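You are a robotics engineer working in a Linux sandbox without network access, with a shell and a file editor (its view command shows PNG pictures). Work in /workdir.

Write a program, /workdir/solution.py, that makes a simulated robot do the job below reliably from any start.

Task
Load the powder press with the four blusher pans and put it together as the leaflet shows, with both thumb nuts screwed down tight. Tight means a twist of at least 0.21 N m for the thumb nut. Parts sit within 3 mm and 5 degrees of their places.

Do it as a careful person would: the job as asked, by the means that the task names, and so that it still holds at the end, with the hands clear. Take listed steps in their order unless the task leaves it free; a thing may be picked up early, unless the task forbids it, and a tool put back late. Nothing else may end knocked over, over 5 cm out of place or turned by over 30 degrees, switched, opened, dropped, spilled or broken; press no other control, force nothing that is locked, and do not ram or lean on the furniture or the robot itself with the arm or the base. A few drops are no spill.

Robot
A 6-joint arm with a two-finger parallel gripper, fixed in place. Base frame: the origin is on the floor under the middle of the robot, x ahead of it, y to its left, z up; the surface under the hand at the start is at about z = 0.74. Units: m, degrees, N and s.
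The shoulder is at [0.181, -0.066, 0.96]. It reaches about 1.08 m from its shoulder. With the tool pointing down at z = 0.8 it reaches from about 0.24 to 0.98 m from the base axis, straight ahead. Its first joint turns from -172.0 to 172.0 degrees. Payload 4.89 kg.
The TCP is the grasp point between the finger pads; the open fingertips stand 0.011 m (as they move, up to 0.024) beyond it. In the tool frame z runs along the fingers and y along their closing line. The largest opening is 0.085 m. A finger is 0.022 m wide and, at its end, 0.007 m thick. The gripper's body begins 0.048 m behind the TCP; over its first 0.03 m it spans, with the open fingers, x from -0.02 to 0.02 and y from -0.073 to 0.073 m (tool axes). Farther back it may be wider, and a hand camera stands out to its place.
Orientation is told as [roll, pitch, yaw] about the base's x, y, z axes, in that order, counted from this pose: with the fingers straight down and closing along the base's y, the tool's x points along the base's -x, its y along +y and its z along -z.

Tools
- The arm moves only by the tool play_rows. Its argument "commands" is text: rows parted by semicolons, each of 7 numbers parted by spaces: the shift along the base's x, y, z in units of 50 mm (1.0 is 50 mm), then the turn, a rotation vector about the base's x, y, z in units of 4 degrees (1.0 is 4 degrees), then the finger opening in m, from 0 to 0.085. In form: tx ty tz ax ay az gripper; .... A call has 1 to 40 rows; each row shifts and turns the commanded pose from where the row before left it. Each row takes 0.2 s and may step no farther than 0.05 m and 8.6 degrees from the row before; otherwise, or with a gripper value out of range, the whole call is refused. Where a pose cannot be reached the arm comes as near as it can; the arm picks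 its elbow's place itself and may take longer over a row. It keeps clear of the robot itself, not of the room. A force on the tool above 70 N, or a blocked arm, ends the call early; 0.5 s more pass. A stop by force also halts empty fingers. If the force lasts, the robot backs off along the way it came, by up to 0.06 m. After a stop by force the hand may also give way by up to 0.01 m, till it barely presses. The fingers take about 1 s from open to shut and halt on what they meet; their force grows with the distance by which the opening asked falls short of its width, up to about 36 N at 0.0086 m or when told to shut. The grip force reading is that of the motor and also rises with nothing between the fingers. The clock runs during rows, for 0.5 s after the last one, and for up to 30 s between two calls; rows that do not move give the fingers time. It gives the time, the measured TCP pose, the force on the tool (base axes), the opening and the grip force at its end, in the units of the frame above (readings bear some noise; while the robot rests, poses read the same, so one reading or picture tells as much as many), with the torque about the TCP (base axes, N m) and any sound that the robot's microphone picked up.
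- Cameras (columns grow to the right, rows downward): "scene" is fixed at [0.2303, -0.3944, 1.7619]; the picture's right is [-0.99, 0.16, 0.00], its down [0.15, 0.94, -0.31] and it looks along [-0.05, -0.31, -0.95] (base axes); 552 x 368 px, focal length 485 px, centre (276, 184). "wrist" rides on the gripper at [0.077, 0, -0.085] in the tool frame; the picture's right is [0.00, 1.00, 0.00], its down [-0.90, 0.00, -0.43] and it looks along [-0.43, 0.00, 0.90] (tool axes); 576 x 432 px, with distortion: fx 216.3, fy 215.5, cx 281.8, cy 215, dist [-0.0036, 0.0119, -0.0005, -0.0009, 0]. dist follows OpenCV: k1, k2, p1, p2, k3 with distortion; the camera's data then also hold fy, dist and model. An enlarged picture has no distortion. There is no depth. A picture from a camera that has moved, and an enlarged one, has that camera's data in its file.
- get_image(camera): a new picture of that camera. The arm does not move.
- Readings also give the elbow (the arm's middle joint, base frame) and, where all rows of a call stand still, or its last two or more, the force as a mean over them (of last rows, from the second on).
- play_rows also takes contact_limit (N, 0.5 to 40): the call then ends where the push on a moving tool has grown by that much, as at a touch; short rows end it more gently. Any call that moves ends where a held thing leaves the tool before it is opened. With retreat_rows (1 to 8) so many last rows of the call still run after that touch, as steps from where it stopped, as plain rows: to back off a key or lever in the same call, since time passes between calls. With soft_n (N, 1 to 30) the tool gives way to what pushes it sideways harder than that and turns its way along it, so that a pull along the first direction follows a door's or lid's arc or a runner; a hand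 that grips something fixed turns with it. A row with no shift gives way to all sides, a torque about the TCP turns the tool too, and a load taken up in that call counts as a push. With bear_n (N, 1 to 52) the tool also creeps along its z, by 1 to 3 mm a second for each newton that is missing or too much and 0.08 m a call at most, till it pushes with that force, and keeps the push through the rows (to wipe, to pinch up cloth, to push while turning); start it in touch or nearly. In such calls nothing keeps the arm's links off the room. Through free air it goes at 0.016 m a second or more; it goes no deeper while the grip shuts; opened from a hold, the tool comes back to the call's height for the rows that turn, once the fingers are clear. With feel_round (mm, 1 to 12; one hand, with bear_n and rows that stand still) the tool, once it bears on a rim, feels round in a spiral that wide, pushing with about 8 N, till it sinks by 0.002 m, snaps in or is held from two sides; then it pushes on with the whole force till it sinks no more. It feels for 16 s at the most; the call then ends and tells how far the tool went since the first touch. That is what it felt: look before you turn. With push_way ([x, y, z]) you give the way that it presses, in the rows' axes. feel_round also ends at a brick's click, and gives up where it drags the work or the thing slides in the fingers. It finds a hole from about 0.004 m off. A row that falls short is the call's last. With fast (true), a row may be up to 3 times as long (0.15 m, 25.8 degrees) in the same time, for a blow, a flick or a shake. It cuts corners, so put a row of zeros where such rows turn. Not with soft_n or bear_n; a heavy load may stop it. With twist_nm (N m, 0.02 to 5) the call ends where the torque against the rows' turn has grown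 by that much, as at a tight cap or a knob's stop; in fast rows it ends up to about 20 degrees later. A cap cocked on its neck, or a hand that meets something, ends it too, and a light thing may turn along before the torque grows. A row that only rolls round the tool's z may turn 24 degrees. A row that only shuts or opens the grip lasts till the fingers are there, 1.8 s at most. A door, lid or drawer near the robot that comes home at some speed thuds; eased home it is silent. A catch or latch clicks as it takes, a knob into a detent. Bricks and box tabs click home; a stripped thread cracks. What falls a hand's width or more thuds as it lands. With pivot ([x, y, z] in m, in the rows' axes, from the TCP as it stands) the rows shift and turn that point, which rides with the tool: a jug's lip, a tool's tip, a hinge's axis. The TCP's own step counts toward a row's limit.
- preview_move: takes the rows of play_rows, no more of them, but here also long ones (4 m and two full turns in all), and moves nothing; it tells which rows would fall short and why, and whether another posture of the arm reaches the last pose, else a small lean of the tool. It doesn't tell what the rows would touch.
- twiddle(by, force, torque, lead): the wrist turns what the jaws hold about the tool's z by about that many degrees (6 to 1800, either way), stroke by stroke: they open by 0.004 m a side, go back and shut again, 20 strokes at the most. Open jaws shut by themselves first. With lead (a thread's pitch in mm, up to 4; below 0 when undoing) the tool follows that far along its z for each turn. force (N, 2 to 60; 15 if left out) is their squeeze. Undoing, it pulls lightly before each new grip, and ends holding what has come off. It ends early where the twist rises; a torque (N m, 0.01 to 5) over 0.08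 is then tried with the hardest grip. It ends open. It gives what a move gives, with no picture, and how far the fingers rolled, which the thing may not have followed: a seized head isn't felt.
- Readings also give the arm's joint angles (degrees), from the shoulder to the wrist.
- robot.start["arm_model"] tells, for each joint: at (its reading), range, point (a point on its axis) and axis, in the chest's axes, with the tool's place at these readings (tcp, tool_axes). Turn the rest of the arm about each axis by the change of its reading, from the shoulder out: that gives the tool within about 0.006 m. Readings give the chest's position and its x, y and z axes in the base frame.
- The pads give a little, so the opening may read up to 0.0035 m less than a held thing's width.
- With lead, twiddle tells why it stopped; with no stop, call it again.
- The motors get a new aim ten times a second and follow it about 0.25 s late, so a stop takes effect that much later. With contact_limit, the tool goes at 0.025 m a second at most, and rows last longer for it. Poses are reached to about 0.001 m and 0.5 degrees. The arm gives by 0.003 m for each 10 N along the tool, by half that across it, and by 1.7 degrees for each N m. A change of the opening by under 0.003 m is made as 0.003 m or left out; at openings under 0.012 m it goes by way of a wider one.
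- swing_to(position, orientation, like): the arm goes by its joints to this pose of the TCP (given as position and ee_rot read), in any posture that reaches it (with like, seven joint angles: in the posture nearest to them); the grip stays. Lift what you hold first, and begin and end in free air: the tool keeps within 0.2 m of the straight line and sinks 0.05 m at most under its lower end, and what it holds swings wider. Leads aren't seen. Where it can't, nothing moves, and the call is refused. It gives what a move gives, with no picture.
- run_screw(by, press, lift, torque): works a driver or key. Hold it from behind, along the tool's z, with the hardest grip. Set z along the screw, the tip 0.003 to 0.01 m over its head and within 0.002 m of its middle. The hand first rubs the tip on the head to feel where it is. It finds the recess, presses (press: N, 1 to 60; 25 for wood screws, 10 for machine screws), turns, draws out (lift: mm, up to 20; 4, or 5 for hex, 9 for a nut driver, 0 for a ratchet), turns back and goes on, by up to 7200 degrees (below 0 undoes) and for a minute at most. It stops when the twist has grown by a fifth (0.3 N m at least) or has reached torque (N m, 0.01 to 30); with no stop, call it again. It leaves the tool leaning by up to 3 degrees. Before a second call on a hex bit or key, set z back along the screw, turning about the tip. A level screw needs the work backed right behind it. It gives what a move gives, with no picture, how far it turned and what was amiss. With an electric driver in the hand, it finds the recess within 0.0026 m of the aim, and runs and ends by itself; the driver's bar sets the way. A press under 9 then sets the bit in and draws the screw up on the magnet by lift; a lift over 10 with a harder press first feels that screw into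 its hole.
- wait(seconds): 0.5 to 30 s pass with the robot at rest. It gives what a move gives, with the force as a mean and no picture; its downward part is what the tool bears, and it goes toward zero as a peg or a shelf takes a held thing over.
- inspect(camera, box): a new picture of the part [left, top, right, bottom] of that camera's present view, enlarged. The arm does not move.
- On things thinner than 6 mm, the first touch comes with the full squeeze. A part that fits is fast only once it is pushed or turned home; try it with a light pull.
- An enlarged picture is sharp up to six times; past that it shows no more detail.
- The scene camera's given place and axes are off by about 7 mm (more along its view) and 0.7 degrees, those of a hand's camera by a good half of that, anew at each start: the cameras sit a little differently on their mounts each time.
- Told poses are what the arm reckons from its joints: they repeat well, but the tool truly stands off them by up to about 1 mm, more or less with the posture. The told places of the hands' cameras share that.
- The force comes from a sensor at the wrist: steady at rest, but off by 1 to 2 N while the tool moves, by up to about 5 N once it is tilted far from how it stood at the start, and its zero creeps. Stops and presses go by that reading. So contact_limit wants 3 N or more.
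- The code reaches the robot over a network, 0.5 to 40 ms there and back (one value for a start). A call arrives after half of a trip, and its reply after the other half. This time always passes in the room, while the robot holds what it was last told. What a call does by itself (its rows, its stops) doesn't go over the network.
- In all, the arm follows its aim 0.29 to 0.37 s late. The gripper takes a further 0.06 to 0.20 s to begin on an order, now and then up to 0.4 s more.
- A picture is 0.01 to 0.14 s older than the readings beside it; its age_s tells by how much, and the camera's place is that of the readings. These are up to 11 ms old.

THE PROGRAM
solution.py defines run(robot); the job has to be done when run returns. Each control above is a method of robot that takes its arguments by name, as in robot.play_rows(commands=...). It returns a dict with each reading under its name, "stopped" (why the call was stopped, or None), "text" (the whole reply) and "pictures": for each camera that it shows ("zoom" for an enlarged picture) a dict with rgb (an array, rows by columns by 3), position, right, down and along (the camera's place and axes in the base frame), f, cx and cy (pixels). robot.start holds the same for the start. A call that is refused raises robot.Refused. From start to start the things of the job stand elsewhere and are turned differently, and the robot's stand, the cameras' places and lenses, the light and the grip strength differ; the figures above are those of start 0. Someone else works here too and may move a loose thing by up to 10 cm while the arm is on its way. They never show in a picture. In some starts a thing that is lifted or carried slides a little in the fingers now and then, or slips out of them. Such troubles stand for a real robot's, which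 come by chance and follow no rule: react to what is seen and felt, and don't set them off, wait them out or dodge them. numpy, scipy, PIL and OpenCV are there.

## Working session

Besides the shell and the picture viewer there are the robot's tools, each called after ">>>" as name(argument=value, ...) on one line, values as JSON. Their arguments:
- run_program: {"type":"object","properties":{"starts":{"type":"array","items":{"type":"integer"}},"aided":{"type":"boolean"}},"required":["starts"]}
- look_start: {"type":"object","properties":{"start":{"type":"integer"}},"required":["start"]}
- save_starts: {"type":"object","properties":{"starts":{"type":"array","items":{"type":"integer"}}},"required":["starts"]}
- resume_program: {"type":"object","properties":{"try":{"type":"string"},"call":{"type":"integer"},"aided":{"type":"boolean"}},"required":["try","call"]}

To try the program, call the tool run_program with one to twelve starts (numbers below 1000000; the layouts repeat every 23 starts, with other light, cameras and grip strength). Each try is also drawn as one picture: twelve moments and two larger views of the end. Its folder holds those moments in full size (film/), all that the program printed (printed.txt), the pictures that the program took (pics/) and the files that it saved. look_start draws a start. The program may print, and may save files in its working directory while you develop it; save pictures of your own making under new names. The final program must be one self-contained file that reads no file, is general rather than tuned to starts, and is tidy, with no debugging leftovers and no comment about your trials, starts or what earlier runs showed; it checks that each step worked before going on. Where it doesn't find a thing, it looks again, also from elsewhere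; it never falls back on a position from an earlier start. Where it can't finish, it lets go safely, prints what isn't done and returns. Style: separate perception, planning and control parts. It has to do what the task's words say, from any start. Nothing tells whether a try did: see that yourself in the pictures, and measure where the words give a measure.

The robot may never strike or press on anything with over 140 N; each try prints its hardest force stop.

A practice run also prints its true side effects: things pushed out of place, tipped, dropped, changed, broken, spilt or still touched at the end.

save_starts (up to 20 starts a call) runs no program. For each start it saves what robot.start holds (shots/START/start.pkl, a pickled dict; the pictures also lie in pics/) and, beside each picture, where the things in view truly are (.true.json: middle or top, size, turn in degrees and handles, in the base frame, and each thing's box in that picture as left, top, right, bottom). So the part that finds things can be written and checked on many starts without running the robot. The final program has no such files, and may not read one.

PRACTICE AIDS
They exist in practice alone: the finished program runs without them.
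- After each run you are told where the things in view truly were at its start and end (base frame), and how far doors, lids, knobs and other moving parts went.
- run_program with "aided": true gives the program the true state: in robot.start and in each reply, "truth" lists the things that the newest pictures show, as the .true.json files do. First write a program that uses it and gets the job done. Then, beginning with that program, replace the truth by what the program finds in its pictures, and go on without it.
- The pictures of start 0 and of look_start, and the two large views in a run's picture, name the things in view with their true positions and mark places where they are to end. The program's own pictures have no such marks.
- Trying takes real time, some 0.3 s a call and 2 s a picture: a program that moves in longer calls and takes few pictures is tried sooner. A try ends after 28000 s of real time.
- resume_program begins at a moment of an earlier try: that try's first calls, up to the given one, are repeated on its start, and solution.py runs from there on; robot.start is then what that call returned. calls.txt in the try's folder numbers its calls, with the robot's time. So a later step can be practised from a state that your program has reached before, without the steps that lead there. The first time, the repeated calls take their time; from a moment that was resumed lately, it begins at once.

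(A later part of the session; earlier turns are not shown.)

View /workdir/tmp/ev0.png

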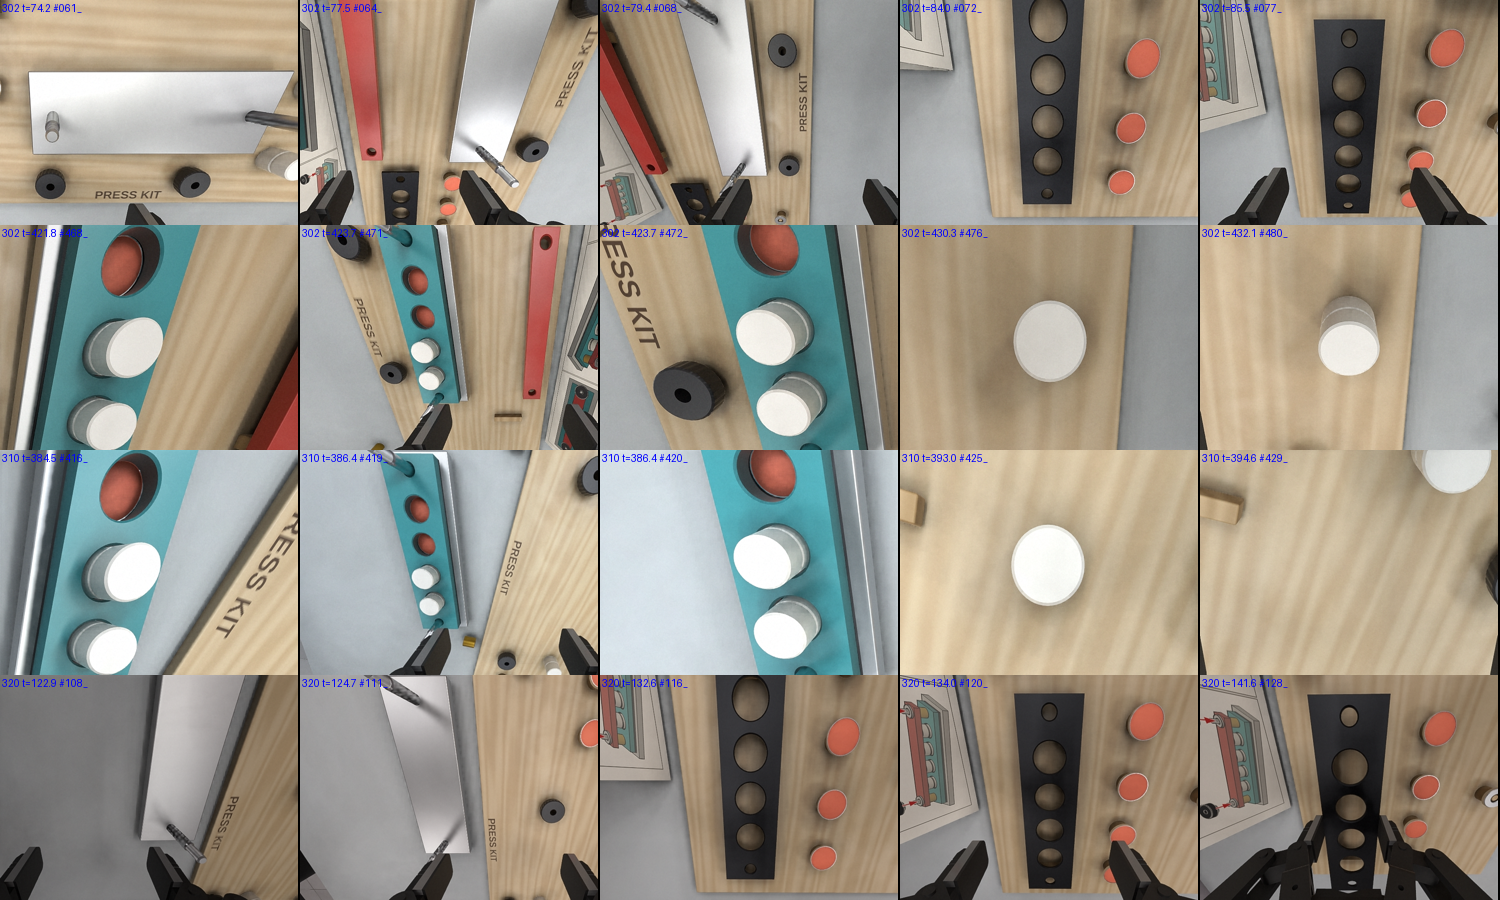

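View /workdir/tmp/ev1.png

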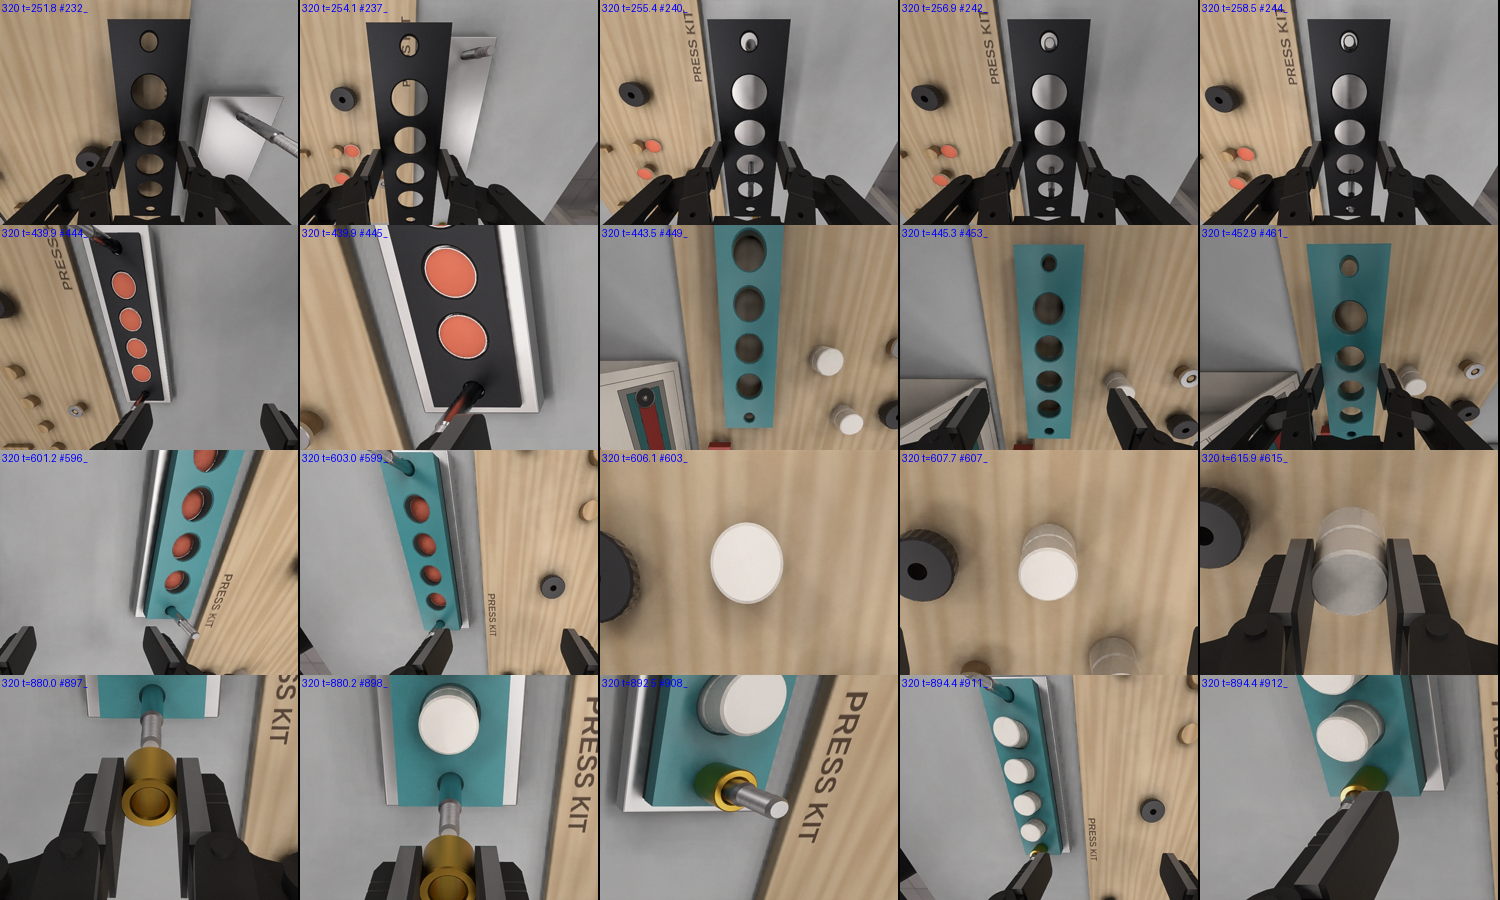

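```bash
cd /workdir && cat tmp/peek.py build.sh; awk '{printf "%s:%s:%s ", $1,$2,substr($4,1,4)} NR%12==0{print ""}' runs/041_start303/calls.txt | head -58 | sed 's/:prev/p/g; s/:play/M/g; s/:insp/i/g'
```

```text
def run(robot):
    print(robot.start['text'][:900])
#!/bin/bash
# build.sh [driver.py]: concatenates the sources (and a development driver) into solution.py
cd /workdir; cat src/[a-e]_*.py "$@" > solution.py; python3 -m py_compile solution.py
1:0.0:get_ 2:0.3p 3:1.2M 4:4.5M 5:4.5i 6:4.5i 7:4.6i 8:4.6i 9:4.7i 10:4.7i 11:4.8i 12:4.8p 
13:7.0M 14:7.0i 15:7.1i 16:7.1i 17:7.2i 18:7.2i 19:7.3i 20:7.3i 21:26.2p 22:29.4M 23:29.4i 24:29.5p 
25:30.8M 26:30.8i 27:30.9p 28:33.0M 29:33.0i 30:33.0p 31:35.3M 32:35.4i 33:35.4p 34:36.9M 35:36.9i 36:36.9p 
37:38.6M 38:38.6i 39:38.7p 40:41.2M 41:41.2i 42:41.3p 43:46.9M 44:47.0i 45:47.0p 46:49.3M 47:49.3i 48:49.4p 
49:50.9M 50:50.9i 51:80.9p 52:83.0M 53:83.0i 54:83.3p 55:83.3p 56:86.6M 57:86.6i 58:86.8p 59:86.8p 60:88.3M 
61:88.3i 62:89.6M 63:90.7M 64:93.0M 65:94.7M 66:94.7p 67:95.8M 68:95.8i 69:97.3p 70:98.2M 71:100.8M 72:101.9M 
73:101.9i 74:103.0M 75:105.3M 76:107.1M 77:108.6M 78:110.2M 79:110.3p 80:111.4M 81:114.4M 82:115.5M 83:115.5i 84:115.7p 
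85:123.4M 86:123.4i 87:123.4p 88:125.3M 89:125.3i 90:127.7p 91:127.8p 92:130.8M 93:130.8i 94:131.0p 95:131.0p 96:132.3M 
97:132.3i 98:134.1M 99:135.1M 100:137.0M 101:139.3M 102:139.4p 103:140.4M 104:140.5i 105:140.8p 106:141.6M 107:143.9M 108:143.9i 
109:144.1p 110:145.3M 111:145.3i 112:146.9M 113:146.9i 114:148.2M 115:148.3i 116:150.2M 117:150.2i 118:151.7M 119:151.8i 120:154.3M 
121:156.2M 122:156.8M 123:158.7M 124:158.7p 125:160.2M 126:161.7M 127:161.7i 128:161.7p 129:163.6M 130:163.6i 131:164.2p 132:164.3p 
133:169.8M 134:169.8i 135:170.1p 136:170.2p 137:171.4M 138:171.5i 139:173.5M 140:174.6M 141:176.5M 142:178.8M 143:178.8p 144:179.9M 
145:179.9i 146:180.2p 147:182.2M 148:183.3M 149:183.3i 150:183.5i 151:184.5M 152:185.9M 153:187.4M 154:188.8M 155:188.9p 156:189.8M 
157:191.1M 158:192.1M 159:193.8M 160:193.8i 161:193.9p 162:195.8M 163:195.8i 164:195.8i 165:196.7p 166:196.8p 167:198.7M 168:198.8i 
169:199.1p 170:199.1p 171:200.4M 172:200.4i 173:202.3M 174:203.4M 175:205.3M 176:206.2M 177:207.0M 178:208.5M 179:208.5p 180:209.6M 
181:209.7i 182:209.9p 183:212.0M 184:213.1M 185:213.1i 186:213.3i 187:214.3M 188:215.6M 189:217.1M 190:218.7M 191:218.8p 192:220.4M 
193:222.2M 194:222.3i 195:222.3p 196:224.2M 197:224.2i 198:224.3i 199:225.1p 200:225.1p 201:230.6M 202:230.6i 203:231.0p 204:231.1p 
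205:232.5M 206:232.5i 207:234.4M 208:235.4M 209:237.3M 210:238.2M 211:239.1M 212:239.9M 213:240.8M 214:242.3M 215:242.3p 216:243.4M 
217:243.4i 218:243.7p 219:244.6M 220:246.7M 221:247.7M 222:247.8i 223:247.9i 224:248.9M 225:250.2M 226:251.4M 227:252.9M 228:252.9p 
229:254.4M 230:256.3M 231:256.3i 232:256.4p 233:258.3M 234:258.3i 235:258.3i 236:259.2p 237:259.2p 238:262.3M 239:262.4i 240:262.8p 
241:262.8p 242:264.1M 243:264.1i 244:266.0M 245:267.1M 246:268.9M 247:269.8M 248:270.7M 249:272.4M 250:272.4p 251:273.5M 252:273.5i 
253:273.8p 254:274.9M 255:277.3M 256:278.5M 257:278.6i 258:278.8i 259:279.7M 260:281.1M 261:282.6M 262:284.1M 263:284.1p 264:285.0M 
265:286.3M 266:287.4M 267:289.0M 268:289.1i 269:289.1p 270:291.0M 271:291.0i 272:291.1i 273:291.7p 274:291.8p 275:294.7M 276:294.7i 
277:295.0p 278:295.0p 279:296.5M 280:296.5i 281:298.3M 282:299.4M 283:301.4M 284:303.6M 285:303.6p 286:304.7M 287:304.7i 288:305.0p 
289:305.9M 290:308.2M 291:308.2i 292:308.4p 293:309.7M 294:309.8i 295:311.3M 296:311.3i 297:312.7M 298:312.7i 299:314.7M 300:314.7i 
301:316.1M 302:316.1i 303:318.5M 304:320.7M 305:322.2M 306:324.0M 307:324.1p 308:325.6M 309:327.0M 310:327.1i 311:327.1p 312:329.0M 
313:329.0i 314:329.9p 315:330.0p 316:335.5M 317:335.5i 318:335.8p 319:339.1M 320:339.1i 321:339.6p 322:345.1M 323:345.1i 324:345.9p 
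325:347.2M 326:347.2p 327:352.7M 328:352.7i 329:352.8i 330:352.8i 331:352.8i 332:352.9i 333:352.9i 334:352.9i 335:353.0p 336:355.1M 
337:355.1i 338:355.1i 339:355.2i 340:355.2i 341:355.3i 342:355.3i 343:355.4i 344:355.4p 345:357.3M 346:357.3i 347:357.4i 348:357.4i 
349:357.4i 350:357.5i 351:357.5i 352:357.6i 353:367.1p 354:370.3M 355:370.4i 356:370.4p 357:372.3M 358:372.3i 359:372.4i 360:374.1p 
361:376.0M 362:376.0i 363:376.1p 364:377.9M 365:378.0i 366:378.0i 367:379.9p 368:381.8M 369:381.8i 370:381.9p 371:383.8M 372:383.8i 
373:383.8i 374:385.6p 375:387.4M 376:387.5i 377:387.5p 378:389.4M 379:389.4i 380:389.5i 381:391.1p 382:394.4M 383:394.4i 384:394.5i 
385:394.5i 386:394.6i 387:394.6i 388:394.6i 389:394.7i 390:394.7p 391:397.7M 392:397.7i 393:397.8i 394:397.8i 395:397.9i 396:397.9i 
397:397.9i 398:398.0i 399:428.0p 400:428.0p 401:432.2M 402:432.2i 403:432.6p 404:432.6p 405:433.9M 406:433.9i 407:435.9M 408:437.0M 
409:439.2M 410:441.4M 411:441.4p 412:442.5M 413:442.5i 414:442.7p 415:443.6M 416:445.3M 417:445.3i 418:445.5i 419:446.5M 420:448.3M 
421:449.8M 422:451.2M 423:451.3p 424:452.8M 425:454.6M 426:454.7i 427:454.7p 428:456.6M 429:456.6i 430:456.6i 431:457.6p 432:457.6p 
433:459.3M 434:459.3i 435:459.6p 436:459.7p 437:460.9M 438:461.0i 439:462.8M 440:463.8M 441:466.1M 442:468.2M 443:468.2p 444:469.3M 
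445:469.4i 446:469.6p 447:470.5M 448:472.4M 449:472.4i 450:472.6i 451:473.6M 452:475.4M 453:476.6M 454:478.1M 455:478.2p 456:479.6M 
457:481.5M 458:481.5i 459:481.6p 460:483.4M 461:483.5i 462:483.5i 463:484.4p 464:484.4p 465:489.7M 466:490.8M 467:490.8i 468:491.0p 
469:491.1p 470:492.3M 471:492.4i 472:494.3M 473:495.4M 474:497.7M 475:500.0M 476:500.0p 477:501.1M 478:501.1i 479:501.4p 480:502.2M 
481:503.1M 482:504.0M 483:506.4M 484:506.4i 485:507.5M 486:509.8M 487:511.7M 488:513.1M 489:514.8M 490:515.0p 491:515.1p 492:516.5M 
493:518.4M 494:518.5i 495:518.8p 496:518.8p 497:520.1M 498:520.1i 499:522.1M 500:523.1M 501:525.4M 502:527.5M 503:527.6p 504:528.6M 
505:528.7i 506:528.9p 507:529.8M 508:531.2M 509:531.3i 510:531.5i 511:532.4M 512:534.2M 513:535.5M 514:537.2M 515:537.2p 516:538.7M 
517:540.6M 518:540.6i 519:540.6p 520:542.5M 521:542.6i 522:542.6i 523:543.4p 524:543.5p 525:551.2M 526:551.2i 527:551.4p 528:551.5p 
529:552.5M 530:552.6i 531:554.6M 532:555.7M 533:558.0M 534:560.1M 535:560.1p 536:561.2M 537:561.2i 538:561.5p 539:562.4M 540:563.3M 
541:564.4M 542:566.1M 543:567.0M 544:572.1M 545:573.4M 546:573.4i 547:574.5M 548:576.8M 549:578.6M 550:580.1M 551:581.8M 552:582.0p 
553:582.1p 554:583.0M 555:583.9M 556:588.2M 557:589.9M 558:589.9i 559:590.2p 560:590.2p 561:592.4M 562:592.4i 563:594.4M 564:595.5M 
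565:597.8M 566:599.9M 567:599.9p 568:601.0M 569:601.0i 570:601.3p 571:602.1M 572:603.6M 573:603.6i 574:603.9i 575:604.8M 576:606.6M 
577:608.1M 578:609.8M 579:609.8p 580:610.7M 581:612.1M 582:613.2M 583:615.1M 584:615.1i 585:615.1p 586:617.0M 587:617.0i 588:617.1i 
589:618.1p 590:618.1p 591:619.2M 592:624.3M 593:625.2M 594:626.0M 595:627.1M 596:628.0M 597:629.1M 598:630.1M 599:630.2i 600:630.4p 
601:630.4p 602:631.5M 603:631.5i 604:633.5M 605:634.6M 606:636.9M 607:639.0M 608:639.0p 609:640.1M 610:640.1i 611:640.3p 612:641.2M 
613:642.1M 614:643.1M 615:644.2M 616:645.2M 617:647.0M 618:647.9M 619:649.8M 620:651.2M 621:651.3i 622:651.4i 623:652.4M 624:656.2M 
625:657.7M 626:659.4M 627:659.4p 628:660.3M 629:661.4M 630:662.4M 631:664.3M 632:664.3i 633:664.4p 634:666.3M 635:666.3i 636:666.3i 
637:667.3p 638:667.3p 639:672.8M 640:672.8i 641:673.1p 642:673.2p 643:675.3M 644:675.4i 645:677.3M 646:678.4M 647:680.7M 648:682.8M 
649:682.8p 650:683.9M 651:683.9i 652:684.1p 653:685.0M 654:686.7M 655:686.7i 656:686.9i 657:687.8M 658:691.8M 659:693.1M 660:694.8M 
661:694.8p 662:695.7M 663:697.0M 664:698.1M 665:699.9M 666:700.0i 667:700.0p 668:702.1M 669:702.1i 670:702.2i 671:703.0p 672:703.1p 
673:705.8M 674:705.8i 675:706.0p 676:706.0p 677:707.3M 678:707.3i 679:709.3M 680:710.4M 681:712.5M 682:714.6M 683:714.6p 684:715.9M 
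685:715.9p 686:717.2M 687:717.2p 688:720.5M 689:722.6M 690:722.6i 691:722.7i 692:722.7i 693:722.8i 694:722.8i 695:722.8i 696:722.9i 
```

```bash
cd /workdir && python - <<'E'
import glob,os
from PIL import Image, ImageDraw
ev=[('043_start302',99),('043_start302',447),('041_start320',150),('041_start320',265),('041_start320',462),('041_start320',623)]
M=Image.new('RGB',(1728,4*432//2*2))
for j,(r,t) in enumerate(ev):
    L=[l.split() for l in open(f'runs/{r}/calls.txt')]
    pics=sorted(glob.glob(f'runs/{r}/pics/*.png'),key=lambda f:int(os.path.basename(f).split('_')[0]))
    pics=[p for p in pics if int(os.path.basename(p).split('_')[0])>0]
    pc=[l for l in L if l[3] in('inspect','get_image')]
    idx=next(i for i,l in enumerate(pc) if float(l[1])>=t-1.5)
    im=Image.open(pics[idx+14]).convert('RGB').resize((576,432))
    ImageDraw.Draw(im).text((2,2),f'{r[-3:]} t={pc[idx+14][1]}',fill=(0,0,255))
    M.paste(im,((j%3)*576,(j//3)*432))
M.save('tmp/ev2.png')
E
```

```text
(no output)
```

View /workdir/tmp/ev2.png

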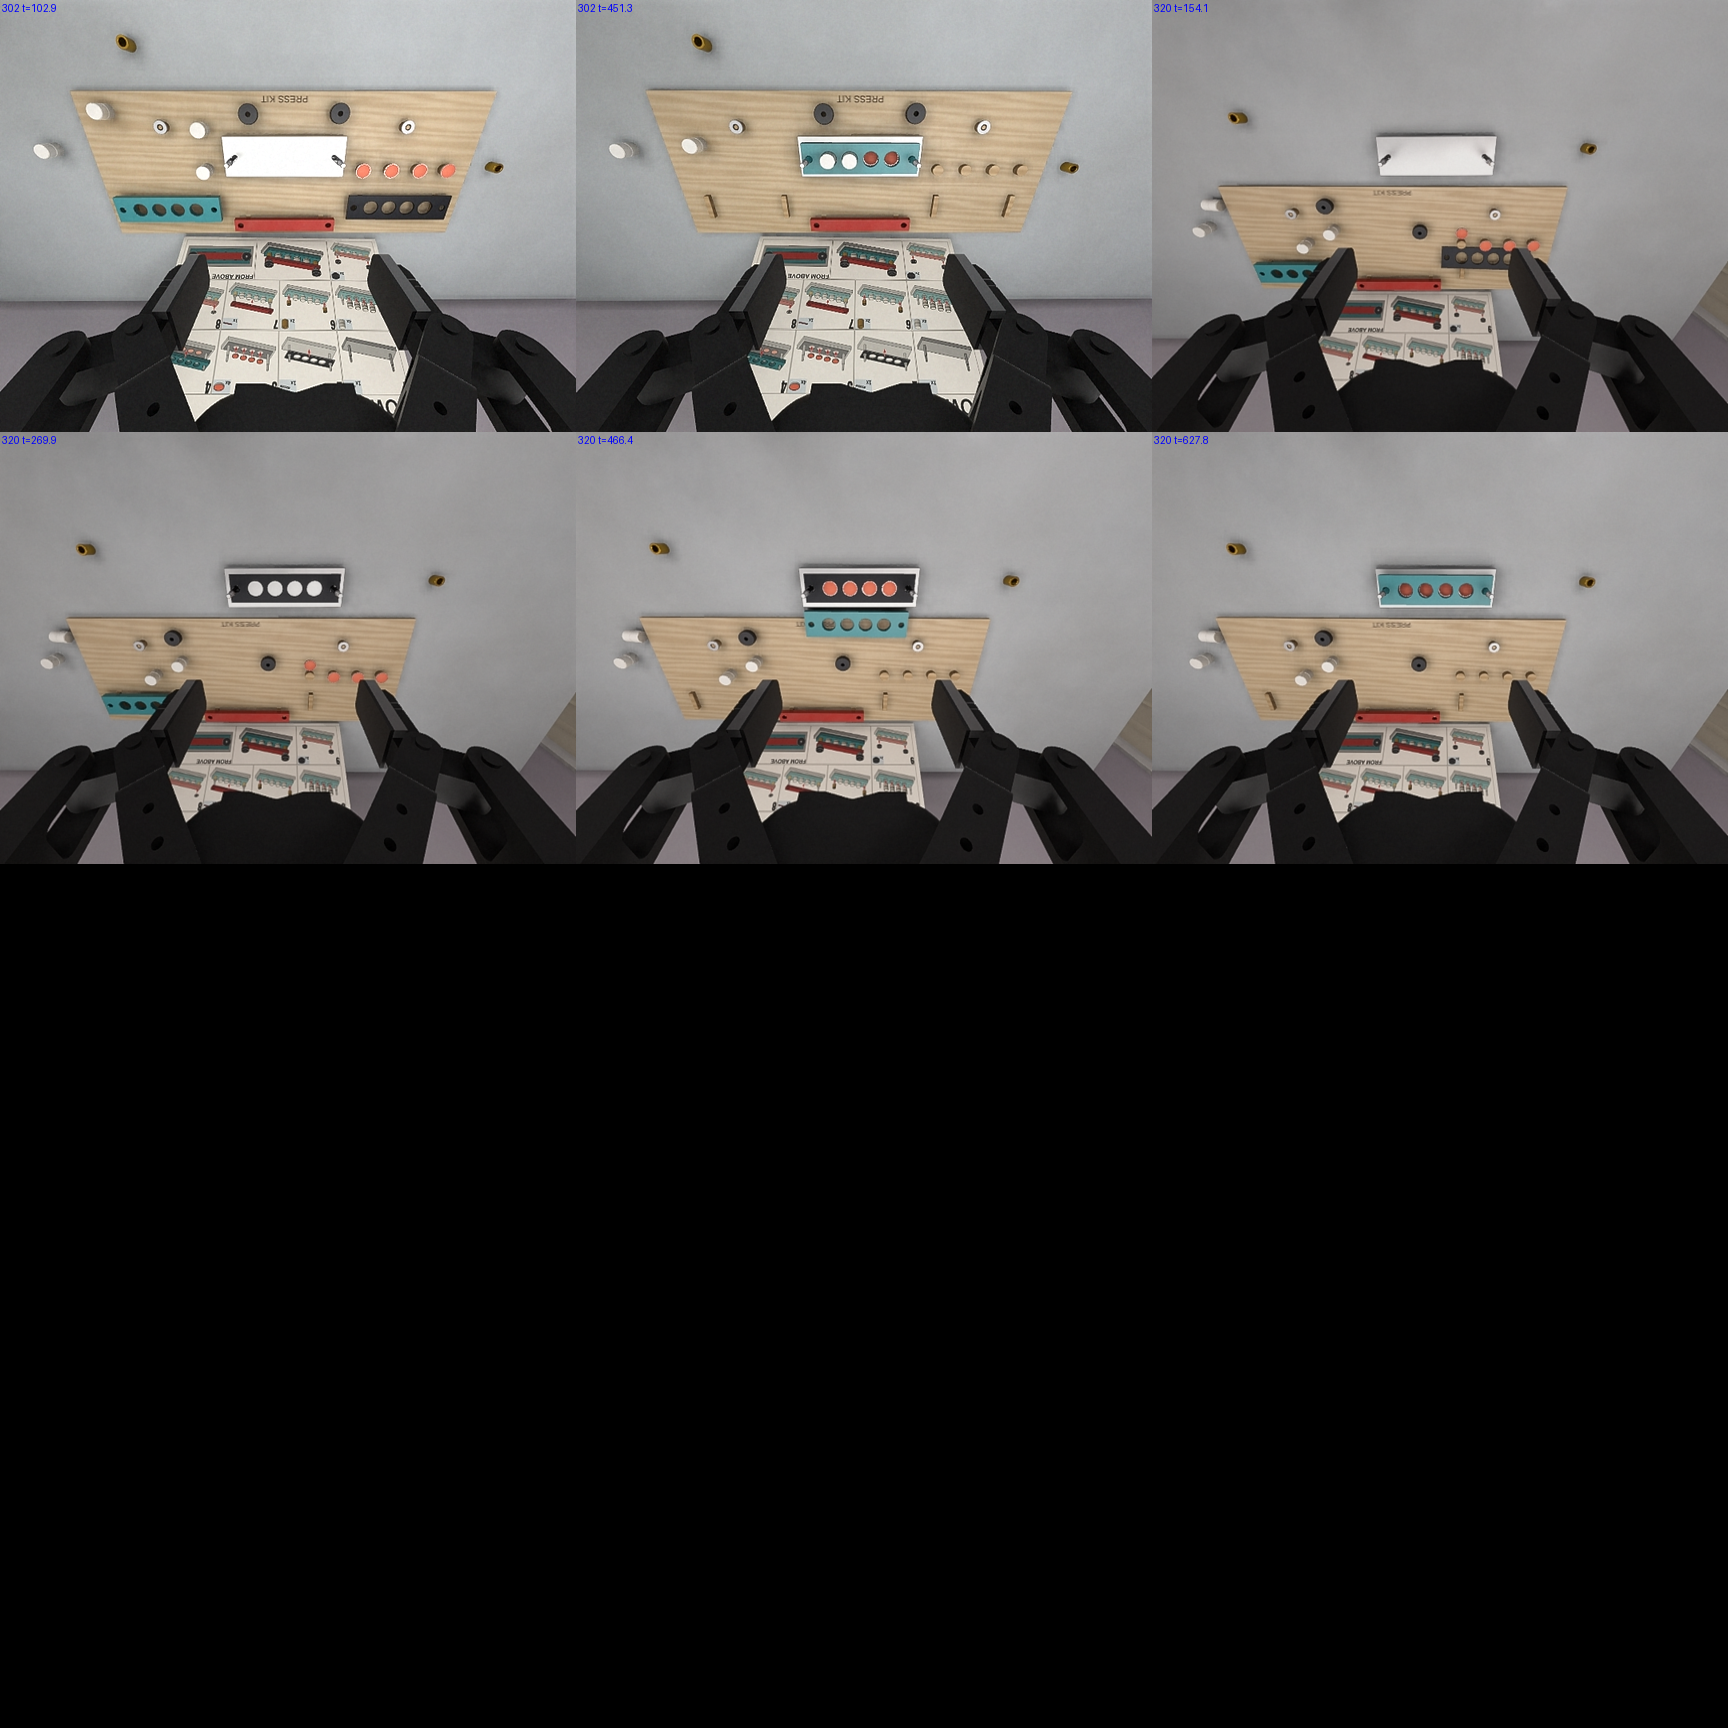

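```bash
cd /workdir && cp solution.py final_v8.py && ./build.sh tmp/peek.py && cat runs/042_start303/printed.txt
```

```text
t: 715.9
position: [0.1809, -0.8416, 0.8119]
ee_rot: [0.1, 0.0, 0.1]
contact_force: [-0.4, 0.1, 0.2]
torque: [-0.05, -0.08, -0.02]
width: 0.0156
grip_force: 0.3
joint angles: [-90.9, 59.7, 0.0, 48.2, 107.8, 90.0, -91.0]
elbow: [0.0608, -0.3671, 1.174]
joints allow a turn about the tool's z of: [260.0, -80.0]
chest position: [0.0, -0.0001, 0.9601]
chest axes: [[1.0, 0.0, 0.0], [0.0, 1.0, 0.0], [0.0, 0.0, 1.0]]
stops so far: 1, the hardest at 70 N
stopped in row 2: the held thing left the tool; the commanded pose is now the measured one
```

>>> resume_program(try="041_start303", call=327)

```text
start 303: the program ran to its end; ended at 353 s after 0 calls; force stops 1, the hardest at 70 N; side effects: none; picture: runs/044_start303/film.png
truly, at the start (base frame, m): press base middle [0.19, -0.646, 0.788], turned -101.0 degrees; nest plate middle [0.405, -0.807, 0.761], turned 180.0 degrees; guide plate middle [-0.045, -0.807, 0.765], turned 180.0 degrees; pressure bar middle [0.18, -0.842, 0.765], turned 180.0 degrees; blusher pan middle [0.48, -0.732, 0.764], turned -180.0 degrees; punch middle [-0.067, -0.54, 0.755], turned -81.0 degrees; blusher pan middle [0.428, -0.732, 0.764], turned 180.0 degrees; punch middle [-0.135, -0.569, 0.752], turned -179.0 degrees; blusher pan middle [0.376, -0.732, 0.764], turned 180.0 degrees; punch middle [0.087, -0.731, 0.764], turned 20.0 degrees; blusher pan middle [0.324, -0.732, 0.764], turned 180.0 degrees; punch middle [0.085, -0.679, 0.764], turned -36.0 degrees; stop sleeve middle [0.409, -0.541, 0.75], turned 114.0 degrees; thick washer middle [0.388, -0.657, 0.763], turned 180.0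 degrees; stop sleeve middle [-0.139, -0.717, 0.759], turned -46.0 degrees; thick washer middle [-0.028, -0.657, 0.763], turned 180.0 degrees
truly, at the end (base frame, m): press base middle [0.171, -0.541, 0.78], turned 180.0 degrees; nest plate middle [0.171, -0.541, 0.758], turned 180.0 degrees; guide plate middle [0.171, -0.541, 0.766], turned 180.0 degrees; pressure bar middle [0.18, -0.842, 0.765], turned 180.0 degrees; blusher pan middle [0.225, -0.541, 0.759], turned -180.0 degrees; punch middle [-0.067, -0.54, 0.755], turned -81.0 degrees; blusher pan middle [0.189, -0.541, 0.759], turned 180.0 degrees; punch middle [-0.135, -0.569, 0.752], turned -179.0 degrees; blusher pan middle [0.153, -0.542, 0.759], turned 180.0 degrees; punch middle [0.087, -0.731, 0.764], turned 20.0 degrees; blusher pan middle [0.117, -0.541, 0.759], turned -180.0 degrees; punch middle [0.133, -0.702, 0.764], turned -36.0 degrees; stop sleeve middle [0.409, -0.541, 0.75], turned 114.0 degrees; thick washer middle [0.388, -0.657, 0.763], turned 180.0 degrees; stop sleeve middle [-0.139, -0.717, 0.759], turned -46.0 degrees; thick washer middle [-0.028, -0.657, 0.763], turned 180.0 degrees
t: 352.7
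position: [0.0513, -0.7156, 1.08]
ee_rot: [0.2, -0.2, -90.0]
contact_force: [-0.2, 0.3, -0.3]
torque: [-0.06, -0.02, -0.01]
width: 0.0853
grip_force: 0.0
joint angles: [-101.6, 29.7, 0.0, 61.5, 91.2, 89.8, -11.6]
elbow: [0.025, -0.2069, 1.329]
joints allow a turn about the tool's z of: [180.0, -160.0]
chest position: [0.0, -0.0001, 0.9601]
chest axes: [[1.0, 0.0, 0.0], [0.0, 1.0, 0.0], [0.0, 0.0, 1.0]]
stops so far: 1, the hardest at 70 N
```

>>> resume_program(try="041_start303", call=82)

```text
start 303: the program ran to its end; ended at 116 s after 0 calls; force stops 0; side effects: none; picture: runs/045_start303/film.png
truly, at the start (base frame, m): press base middle [0.19, -0.646, 0.788], turned -101.0 degrees; nest plate middle [0.405, -0.807, 0.761], turned 180.0 degrees; guide plate middle [-0.045, -0.807, 0.765], turned 180.0 degrees; pressure bar middle [0.18, -0.842, 0.765], turned 180.0 degrees; blusher pan middle [0.48, -0.732, 0.764], turned -180.0 degrees; punch middle [-0.067, -0.54, 0.755], turned -81.0 degrees; blusher pan middle [0.428, -0.732, 0.764], turned 180.0 degrees; punch middle [-0.135, -0.569, 0.752], turned -179.0 degrees; blusher pan middle [0.376, -0.732, 0.764], turned 180.0 degrees; punch middle [0.087, -0.731, 0.764], turned 20.0 degrees; blusher pan middle [0.324, -0.732, 0.764], turned 180.0 degrees; punch middle [0.085, -0.679, 0.764], turned -36.0 degrees; stop sleeve middle [0.409, -0.541, 0.75], turned 114.0 degrees; thick washer middle [0.388, -0.657, 0.763], turned 180.0 degrees; stop sleeve middle [-0.139, -0.717, 0.759], turned -46.0 degrees; thick washer middle [-0.028, -0.657, 0.763], turned 180.0 degrees
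truly, at the end (base frame, m): press base middle [0.171, -0.542, 0.78], turned 180.0 degrees; nest plate middle [0.405, -0.807, 0.761], turned 180.0 degrees; guide plate middle [-0.045, -0.807, 0.765], turned 180.0 degrees; pressure bar middle [0.18, -0.842, 0.765], turned 180.0 degrees; blusher pan middle [0.48, -0.732, 0.764], turned 180.0 degrees; punch middle [-0.067, -0.54, 0.755], turned -81.0 degrees; blusher pan middle [0.428, -0.732, 0.764], turned 180.0 degrees; punch middle [-0.135, -0.569, 0.752], turned -179.0 degrees; blusher pan middle [0.376, -0.732, 0.764], turned 180.0 degrees; punch middle [0.087, -0.731, 0.764], turned 20.0 degrees; blusher pan middle [0.324, -0.732, 0.764], turned 180.0 degrees; punch middle [0.085, -0.679, 0.764], turned -36.0 degrees; stop sleeve middle [0.409, -0.541, 0.75], turned 114.0 degrees; thick washer middle [0.388, -0.657, 0.763], turned 180.0 degrees; stop sleeve middle [-0.139, -0.717, 0.759], turned -46.0 degrees; thick washer middle [-0.028, -0.657, 0.763], turned 180.0 degrees
t: 115.5
position: [0.0872, -0.4958, 0.8422]
ee_rot: [0.0, 0.2, 89.7]
contact_force: [0.0, -0.3, 0.3]
torque: [0.03, -0.01, 0.01]
width: 0.0853
grip_force: 0.0
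joint angles: [-102.6, 15.0, 0.0, 122.0, 137.1, 90.0, 167.7]
elbow: [0.043, -0.1089, 1.371]
joints allow a turn about the tool's z of: [0.0, -340.0]
chest position: [0.0, -0.0001, 0.9601]
chest axes: [[1.0, 0.0, 0.0], [0.0, 1.0, 0.0], [0.0, 0.0, 1.0]]
```

```bash
cd /workdir && sed -n 284,362p src/e_job.py; grep -n "class Arm" -A150 src/d_arm.py
```

```text
                shown = self.lookout.refind(part, views + [latest], 8)
                if not shown or refine(part, [latest], RESTING).score < SURE / 2:
                    raise Trouble('the %s is no longer where it was seen' % part.kind.name)
                if apart(part.pose.p, planned.p) < 4 and axis_change(part.pose, planned) < 5:
                    return replace(grip, tool=follow_part(grip.tool, planned, part))
        raise Trouble('the arm finds no way to take the %s' % part.kind.name)

    def shove(self, part):
        """Slide a plate that the fingers can't get round to a freer place; returns whether there was a way to."""
        arm = self.arm
        arm.fingers(0)
        for first, last, moved in itertools.islice(shoves(self.scene, part), 12):
            if self.pilot.travel(first.shifted(UP * 50), [first, last]):
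                if not arm.creep(first, 5):
                    arm.creep(last, 10)
                    part.pose = moved.shifted((arm.pose.p - last.p) * (1, 1, 0))
                    arm.move(arm.aim.shifted(5 * unit(first.p - last.p)))
                self.pilot.rise(50)
                return True
        return False

    def take(self, part, centre=None):
        """Grip a part and lift it; returns the grip."""
        arm, grip = self.arm, self.line_up(part, centre)
        arm.fingers(grip.opening)
        self.reach_in(grip.tool, part.kind)
        self.close_on(part, grip.width)
        self.scene.parts.remove(part)
        self.pilot.rise(25)
        self.lookout.check_hand()
        return grip

    def close_on(self, part, width):
        """Shut the fingers on the part between them and check that they meet it at its width."""
        arm, opening = self.arm, self.arm.opening
        arm.fingers(width - part.kind.squeeze)
        if abs(arm.width - width + 1) > 3:
            arm.let_go(opening, 50)
            raise Trouble('the fingers missed the %s' % part.kind.name)
        hold = arm.pose.inverse() @ part.pose
        arm.held = Part(part.kind, hold.shifted((0, -hold.p[1], 0)))

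    def reach_in(self, tool, kind):
        """Bring the open fingers round a part, feeling for anything in the way; thin parts want the exact depth."""
        arm = self.arm
        arm.move(tool.shifted(-(kind.depth + 16) * tool.z), step=20)
        for tries_left in (4, 3, 2, 1, 0):
            touched = arm.creep(tool, 5)
            miss = arm.pose.p - tool.p
            if touched and np.linalg.norm(miss) > 2.5:
                arm.let_go(arm.opening, 50)
                raise Trouble('something is in the way of the fingers at the %s' % kind.name)
            if touched or kind.height > 6 or -0.7 < miss[2] < 0.3 or not tries_left:
                return
            arm.aim = arm.aim.shifted(0.3 * miss)
            arm.move(tool.shifted(-2.5 * tool.z))

    def carry(self, places, above):
        """Bring the held part `above` the first of the places that the arm can serve; returns that place."""
        served = ((place, tool) for place in places
                  for tool in releases(self.scene, self.arm.held, [place], self.arm.width + 8))
        for place, tool in itertools.islice(served, 40):
            if self.pilot.travel(tool.shifted(UP * above), [tool, tool.shifted(-30 * tool.z)]):
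                self.lookout.check_hand()
                return place
        raise Trouble('the arm finds no way to put the %s down' % self.arm.held.kind.name)

    def set_down(self, rest, near=SPARE_PLACES[0], yaws=range(0, 360, 30)):
        """Put the held part on a free place of the bench; returns it as a part of the scene."""
        arm, kind, occupied = self.arm, self.arm.held.kind, []
        now = heading((arm.pose @ arm.held.pose).R @ rest.T[:, 0]) - heading(self.scene.board.x)
        yaws = sorted(yaws, key=lambda yaw: abs(wrap(yaw - now)))
        while len(occupied) < 3:
            place = self.carry((place for place in free_places(self.scene, kind, rest, near, yaws)
                                if all(apart(place.p, other.p) > 60 for other in occupied)), 35)
            tool, ground = place @ arm.held.pose.inverse(), self.scene.ground(kind, place.p)
            tool = tool.shifted(UP * max(ground - tool.apply(hand_points(arm.width))[:, 2].min(), 0))
            arm.move(tool.shifted(UP * 35))
            if not arm.creep(tool.shifted(UP * 6), 5):
17:class Arm:
18-    """Moves the arm and takes pictures. `aim` tracks the pose that the rows have commanded so far."""
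19-
20-    def __init__(self, robot):
21-        self.robot, self.mount = robot, CAMERA_MOUNT
22-        self.held = None    # the part in the fingers, with its pose in the tool frame
23-        self.read(robot.start)
24-        self.aim, self.opening = self.pose, min(self.width, 85.0)
25-
26-    def read(self, reply):
27-        turned = Rotation.from_euler('xyz', reply['ee_rot'], degrees=True).as_matrix()
28-        self.pose = Pose(1000 * np.array(reply['position']), turned @ TOOL_DOWN)
29-        self.width, self.joints = 1000 * reply['width'], reply['joint angles']
30-        self.stopped = reply.get('stopped')
31-        return reply
32-
33-    def rows(self, poses):
34-        return [' '.join('%.5f' % v for v in (*(b.p - a.p) / 50, *rotation_vector(b.R @ a.R.T) / 4,
35-                                              self.opening / 1000))
36-                for a, b in zip([self.aim, *poses], poses)]
37-
38-    def reaches(self, path):
39-        """Whether the arm can follow the path without meeting its limits or itself."""
40-        fine = along([self.aim, *path], 45, 10)
41-        rows = self.rows(fine if len(fine) <= 40 else along([self.aim, *path], 120, 25))
42-        try:
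43-            return 'every row is in reach' in self.robot.preview_move(commands=';'.join(rows))['text']
44-        except self.robot.Refused:
45-            return False
46-
47-    def play(self, poses, **guards):
48-        """Run through the poses; returns whether the arm got to the last."""
49-        for first in range(0, len(poses), 40):
50-            part = poses[first:first + 40]
51-            reply = self.read(self.robot.play_rows(commands=';'.join(self.rows(part)), **guards))
52-            if self.stopped or 'out of reach' in reply['text']:
53-                self.aim = self.pose
54-                if 'left the tool' in reply['text']:
55-                    self.lose_grip()
56-                return False
57-            self.aim = part[-1]
58-        return True
59-
60-    def lose_grip(self):
61-        self.held = None
62-        raise Trouble('the part slipped out of the fingers')
63-
64-    def move(self, goal, step=45.0, rest=0):
65-        """A straight move through free air."""
66-        if not self.play(between(self.aim, goal, step, 8.0) + [goal] * rest):
67-            raise Trouble('the arm was stopped: %s' % self.stopped) if self.stopped else OutOfReach('out of reach')
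68-        error = self.pose.p - goal.p
69-        self.aim = goal.shifted(0.3 * error).turned(0.3 * rotation_vector(self.pose.R @ goal.R.T))
70-
71-    @property
72-    def flipped(self):
73-        """Whether the shoulder or the wrist stands the other way round than the plans reckon with."""
74-        return abs(wrap(self.joints[0] - Posture(self.pose).swing)) > 10 or self.joints[5] < 0
75-
76-    def swing(self, goal):
77-        """Go by the joints to a pose in free air, into the posture that the plans reckon with."""
78-        posture = Posture(goal)
79-        self.read(self.robot.swing_to(position=(goal.p / 1000).tolist(), orientation=stance_angles(goal)[::-1].tolist(),
80-                                      like=[float(posture.swing), 20, 0, 80, 100, 90, float(posture.twist)]))
81-        self.aim = self.pose
82-
83-    def creep(self, goal, force, step=4.0):
84-        """A slow move that ends at a touch; returns whether it touched."""
85-        return not self.play(between(self.aim, goal, step, 1.0), contact_limit=force)
86-
87-    def fingers(self, opening):
88-        self.opening = float(np.clip(opening, 0, 85))
89-        self.play([self.aim] * 2)
90-
91-    def let_go(self, opening, back):
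92-        """Open the fingers and draw them out along their length."""
93-        self.held = None
94-        self.fingers(opening)
95-        with contextlib.suppress(OutOfReach):
96-            self.move(self.aim.shifted(-back * self.aim.z), step=15, rest=1)
97-
98-    def twist(self, degrees, torque):
99-        """Screw what lies between the fingers; returns whether the torque was reached."""
100-        reply = self.read(self.robot.twiddle(by=degrees, force=15, torque=torque,
101-                                             lead=THREAD_PITCH * np.sign(degrees)))
102-        self.aim, self.opening, self.held = self.pose, self.width, None
103-        return 'rose to the torque' in reply['text']
104-
105-    def picture(self, window):
106-        """An enlarged picture of a window of the hand camera's view."""
107-        picture = self.robot.inspect(camera='wrist', box=[int(edge) for edge in window])['pictures']['zoom']
108-        tool = Pose(self.pose.p, camera_axes(picture) @ CAMERA_MOUNT.R.T)
109-        view = View(picture, tool @ self.mount, [solid.placed(tool) for solid in hand_solids(self.width)[:-2]])
110-        view.tool = tool
111-        return view
112-
113-    def load(self):
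114-        """The solids of the held part, in the tool frame."""
115-        return self.held.solids() if self.held else []
116-
117-    def picture_of(self, points, margin):
118-        """A picture that is just wide enough for the points and a margin round them."""
119-        q = (self.pose @ self.mount).local(points)
120-        depth = np.maximum(q[:, 2:], 30.0)
121-        uv, spare = WRIST_CENTRE + WRIST_FOCAL * q[:, :2] / depth, WRIST_FOCAL * margin / depth
122-        low, high = np.clip((uv - spare).min(0), 0, WRIST_SIZE), np.clip((uv + spare).max(0), 0, WRIST_SIZE)
123-        half = np.maximum((high - low) / 2, 60)
124-        middle = np.clip((low + high) / 2, half, WRIST_SIZE - half)
125-        return self.picture((*(middle - half), *(middle + half)))
126-
127-    def overview(self, window=None):
128-        """A picture from the fixed camera."""
129-        if window is None:
130-            picture = self.robot.get_image(camera='scene')['pictures']['scene']
131-        else:
132-            picture = self.robot.inspect(camera='scene', box=[int(edge) for edge in window])['pictures']['zoom']
133-        return View(picture, Pose(1000 * np.array(picture['position']), camera_axes(picture)))
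134-
135-
136-class Pilot:
137-    """Takes the hand across the bench by ways that are clear of everything known."""
138-
139-    def __init__(self, arm, scene):
140-        self.arm, self.scene = arm, scene
141-
142-    def route(self, goal, then=(), opening=None):
143-        """A clear way to the goal that the arm can follow, and go on from to further poses; or None."""
144-        body = hand_points(opening or self.arm.opening, self.arm.load())
145-        if within_reach(goal) and clearance(goal.apply(body), self.scene.obstacles()) > 3:
146-            for path in itertools.islice(routes(self.scene, self.arm.aim, goal, body), 6):
147-                if self.arm.reaches([*path, *then]):
148-                    return path
149-        return None
150-
151-    def travel(self, goal, then=()):
152-        """Go to the goal if there is a way; returns whether the hand got there."""
153-        for _ in range(2):
154-            path = self.route(goal, then)
155-            if not path:
156-                break
157-            try:
158-                for stop in path:
159-                    self.arm.move(stop, rest=int(stop is path[-1]))
160-                return True
161-            except OutOfReach:
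162-                continue
163-        return False
164-
165-    def go(self, goals):
166-        """Go to the first of the goals that can be reached; returns whether there was one."""
167-        return any(self.travel(goal) for goal in itertools.islice(filter(within_reach, goals), 30))
```

>>> resume_program(try="041_start303", call=178)

```text
start 303: the program ran to its end; ended at 209 s after 0 calls; force stops 1, the hardest at 70 N; side effects: press pan2 is still touched; picture: runs/046_start303/film.png
truly, at the start (base frame, m): press base middle [0.19, -0.646, 0.788], turned -101.0 degrees; nest plate middle [0.405, -0.807, 0.761], turned 180.0 degrees; guide plate middle [-0.045, -0.807, 0.765], turned 180.0 degrees; pressure bar middle [0.18, -0.842, 0.765], turned 180.0 degrees; blusher pan middle [0.48, -0.732, 0.764], turned -180.0 degrees; punch middle [-0.067, -0.54, 0.755], turned -81.0 degrees; blusher pan middle [0.428, -0.732, 0.764], turned 180.0 degrees; punch middle [-0.135, -0.569, 0.752], turned -179.0 degrees; blusher pan middle [0.376, -0.732, 0.764], turned 180.0 degrees; punch middle [0.087, -0.731, 0.764], turned 20.0 degrees; blusher pan middle [0.324, -0.732, 0.764], turned 180.0 degrees; punch middle [0.085, -0.679, 0.764], turned -36.0 degrees; stop sleeve middle [0.409, -0.541, 0.75], turned 114.0 degrees; thick washer middle [0.388, -0.657, 0.763], turned 180.0 degrees; stop sleeve middle [-0.139, -0.717, 0.759], turned -46.0 degrees; thick washer middle [-0.028, -0.657, 0.763], turned 180.0 degrees
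truly, at the end (base frame, m): press base middle [0.171, -0.541, 0.78], turned 180.0 degrees; nest plate middle [0.171, -0.541, 0.758], turned 180.0 degrees; guide plate middle [-0.045, -0.807, 0.765], turned 180.0 degrees; pressure bar middle [0.18, -0.842, 0.765], turned 180.0 degrees; blusher pan middle [0.48, -0.732, 0.764], turned 180.0 degrees; punch middle [-0.067, -0.54, 0.755], turned -81.0 degrees; blusher pan middle [0.428, -0.732, 0.764], turned 180.0 degrees; punch middle [-0.135, -0.569, 0.752], turned -179.0 degrees; blusher pan middle [0.376, -0.731, 0.764], turned -180.0 degrees; punch middle [0.087, -0.731, 0.764], turned 20.0 degrees; punch middle [0.085, -0.679, 0.764], turned -36.0 degrees; stop sleeve middle [0.409, -0.541, 0.75], turned 114.0 degrees; thick washer middle [0.388, -0.657, 0.763], turned 180.0 degrees; stop sleeve middle [-0.139, -0.717, 0.759], turned -46.0 degrees; thick washer middle [-0.028, -0.657, 0.763], turned 180.0 degrees; thumb nut middle [0.279, -0.71, 0.758], turned 75.0 degrees
t: 208.5
position: [0.3764, -0.7313, 0.7847]
ee_rot: [0.1, -0.1, 180.0]
contact_force: [-0.3, 0.1, 0.2]
mean force: [-0.18, 0.18, 0.42]
torque: [-0.03, -0.04, 0.0]
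width: 0.0258
grip_force: 18.4
joint angles: [-76.3, 53.3, 0.0, 65.2, 118.6, 90.1, 103.7]
elbow: [0.148, -0.33, 1.2139]
joints allow a turn about the tool's z of: [70.0, -270.0]
chest position: [0.0, -0.0001, 0.9601]
chest axes: [[1.0, 0.0, 0.0], [0.0, 1.0, 0.0], [0.0, 0.0, 1.0]]
stops so far: 1, the hardest at 70 N
```

>>> resume_program(try="041_start303", call=122)

```text
start 303: the program ran to its end; ended at 157 s after 0 calls; force stops 1, the hardest at 70 N; side effects: press nest is still touched; picture: runs/047_start303/film.png
truly, at the start (base frame, m): press base middle [0.19, -0.646, 0.788], turned -101.0 degrees; nest plate middle [0.405, -0.807, 0.761], turned 180.0 degrees; guide plate middle [-0.045, -0.807, 0.765], turned 180.0 degrees; pressure bar middle [0.18, -0.842, 0.765], turned 180.0 degrees; blusher pan middle [0.48, -0.732, 0.764], turned -180.0 degrees; punch middle [-0.067, -0.54, 0.755], turned -81.0 degrees; blusher pan middle [0.428, -0.732, 0.764], turned 180.0 degrees; punch middle [-0.135, -0.569, 0.752], turned -179.0 degrees; blusher pan middle [0.376, -0.732, 0.764], turned 180.0 degrees; punch middle [0.087, -0.731, 0.764], turned 20.0 degrees; blusher pan middle [0.324, -0.732, 0.764], turned 180.0 degrees; punch middle [0.085, -0.679, 0.764], turned -36.0 degrees; stop sleeve middle [0.409, -0.541, 0.75], turned 114.0 degrees; thick washer middle [0.388, -0.657, 0.763], turned 180.0 degrees; stop sleeve middle [-0.139, -0.717, 0.759], turned -46.0 degrees; thick washer middle [-0.028, -0.657, 0.763], turned 180.0 degrees
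truly, at the end (base frame, m): press base middle [0.171, -0.541, 0.78], turned 180.0 degrees; nest plate middle [0.171, -0.541, 0.758], turned 180.0 degrees; guide plate middle [-0.045, -0.807, 0.765], turned 180.0 degrees; pressure bar middle [0.18, -0.842, 0.765], turned 180.0 degrees; blusher pan middle [0.48, -0.732, 0.764], turned 180.0 degrees; punch middle [-0.067, -0.54, 0.755], turned -81.0 degrees; blusher pan middle [0.428, -0.732, 0.764], turned 180.0 degrees; punch middle [-0.135, -0.569, 0.752], turned -179.0 degrees; blusher pan middle [0.376, -0.732, 0.764], turned 180.0 degrees; punch middle [0.087, -0.731, 0.764], turned 20.0 degrees; blusher pan middle [0.324, -0.732, 0.764], turned 180.0 degrees; punch middle [0.085, -0.679, 0.764], turned -36.0 degrees; stop sleeve middle [0.409, -0.541, 0.75], turned 114.0 degrees; thick washer middle [0.388, -0.657, 0.763], turned 180.0 degrees; stop sleeve middle [-0.139, -0.717, 0.759], turned -46.0 degrees; thick washer middle [-0.028, -0.657, 0.763], turned 180.0 degrees
t: 156.8
position: [0.1717, -0.5414, 0.7762]
ee_rot: [-0.1, -0.3, -0.1]
contact_force: [-0.6, 0.0, 0.5]
mean force: [0.7, 4.81, 18.34]
torque: [-0.01, -0.08, 0.0]
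width: 0.0619
grip_force: 0.1
joint angles: [-92.5, 28.5, 0.0, 115.1, 143.6, 89.7, -92.4]
elbow: [0.058, -0.203, 1.3329]
joints allow a turn about the tool's z of: [260.0, -80.0]
chest position: [0.0, -0.0001, 0.9601]
chest axes: [[1.0, 0.0, 0.0], [0.0, 1.0, 0.0], [0.0, 0.0, 1.0]]
stops so far: 1, the hardest at 70 N
stopped in row 1: the force on the tool passed its limit at 70 N (the readings are from after the stop); the commanded pose is now the measured one
```

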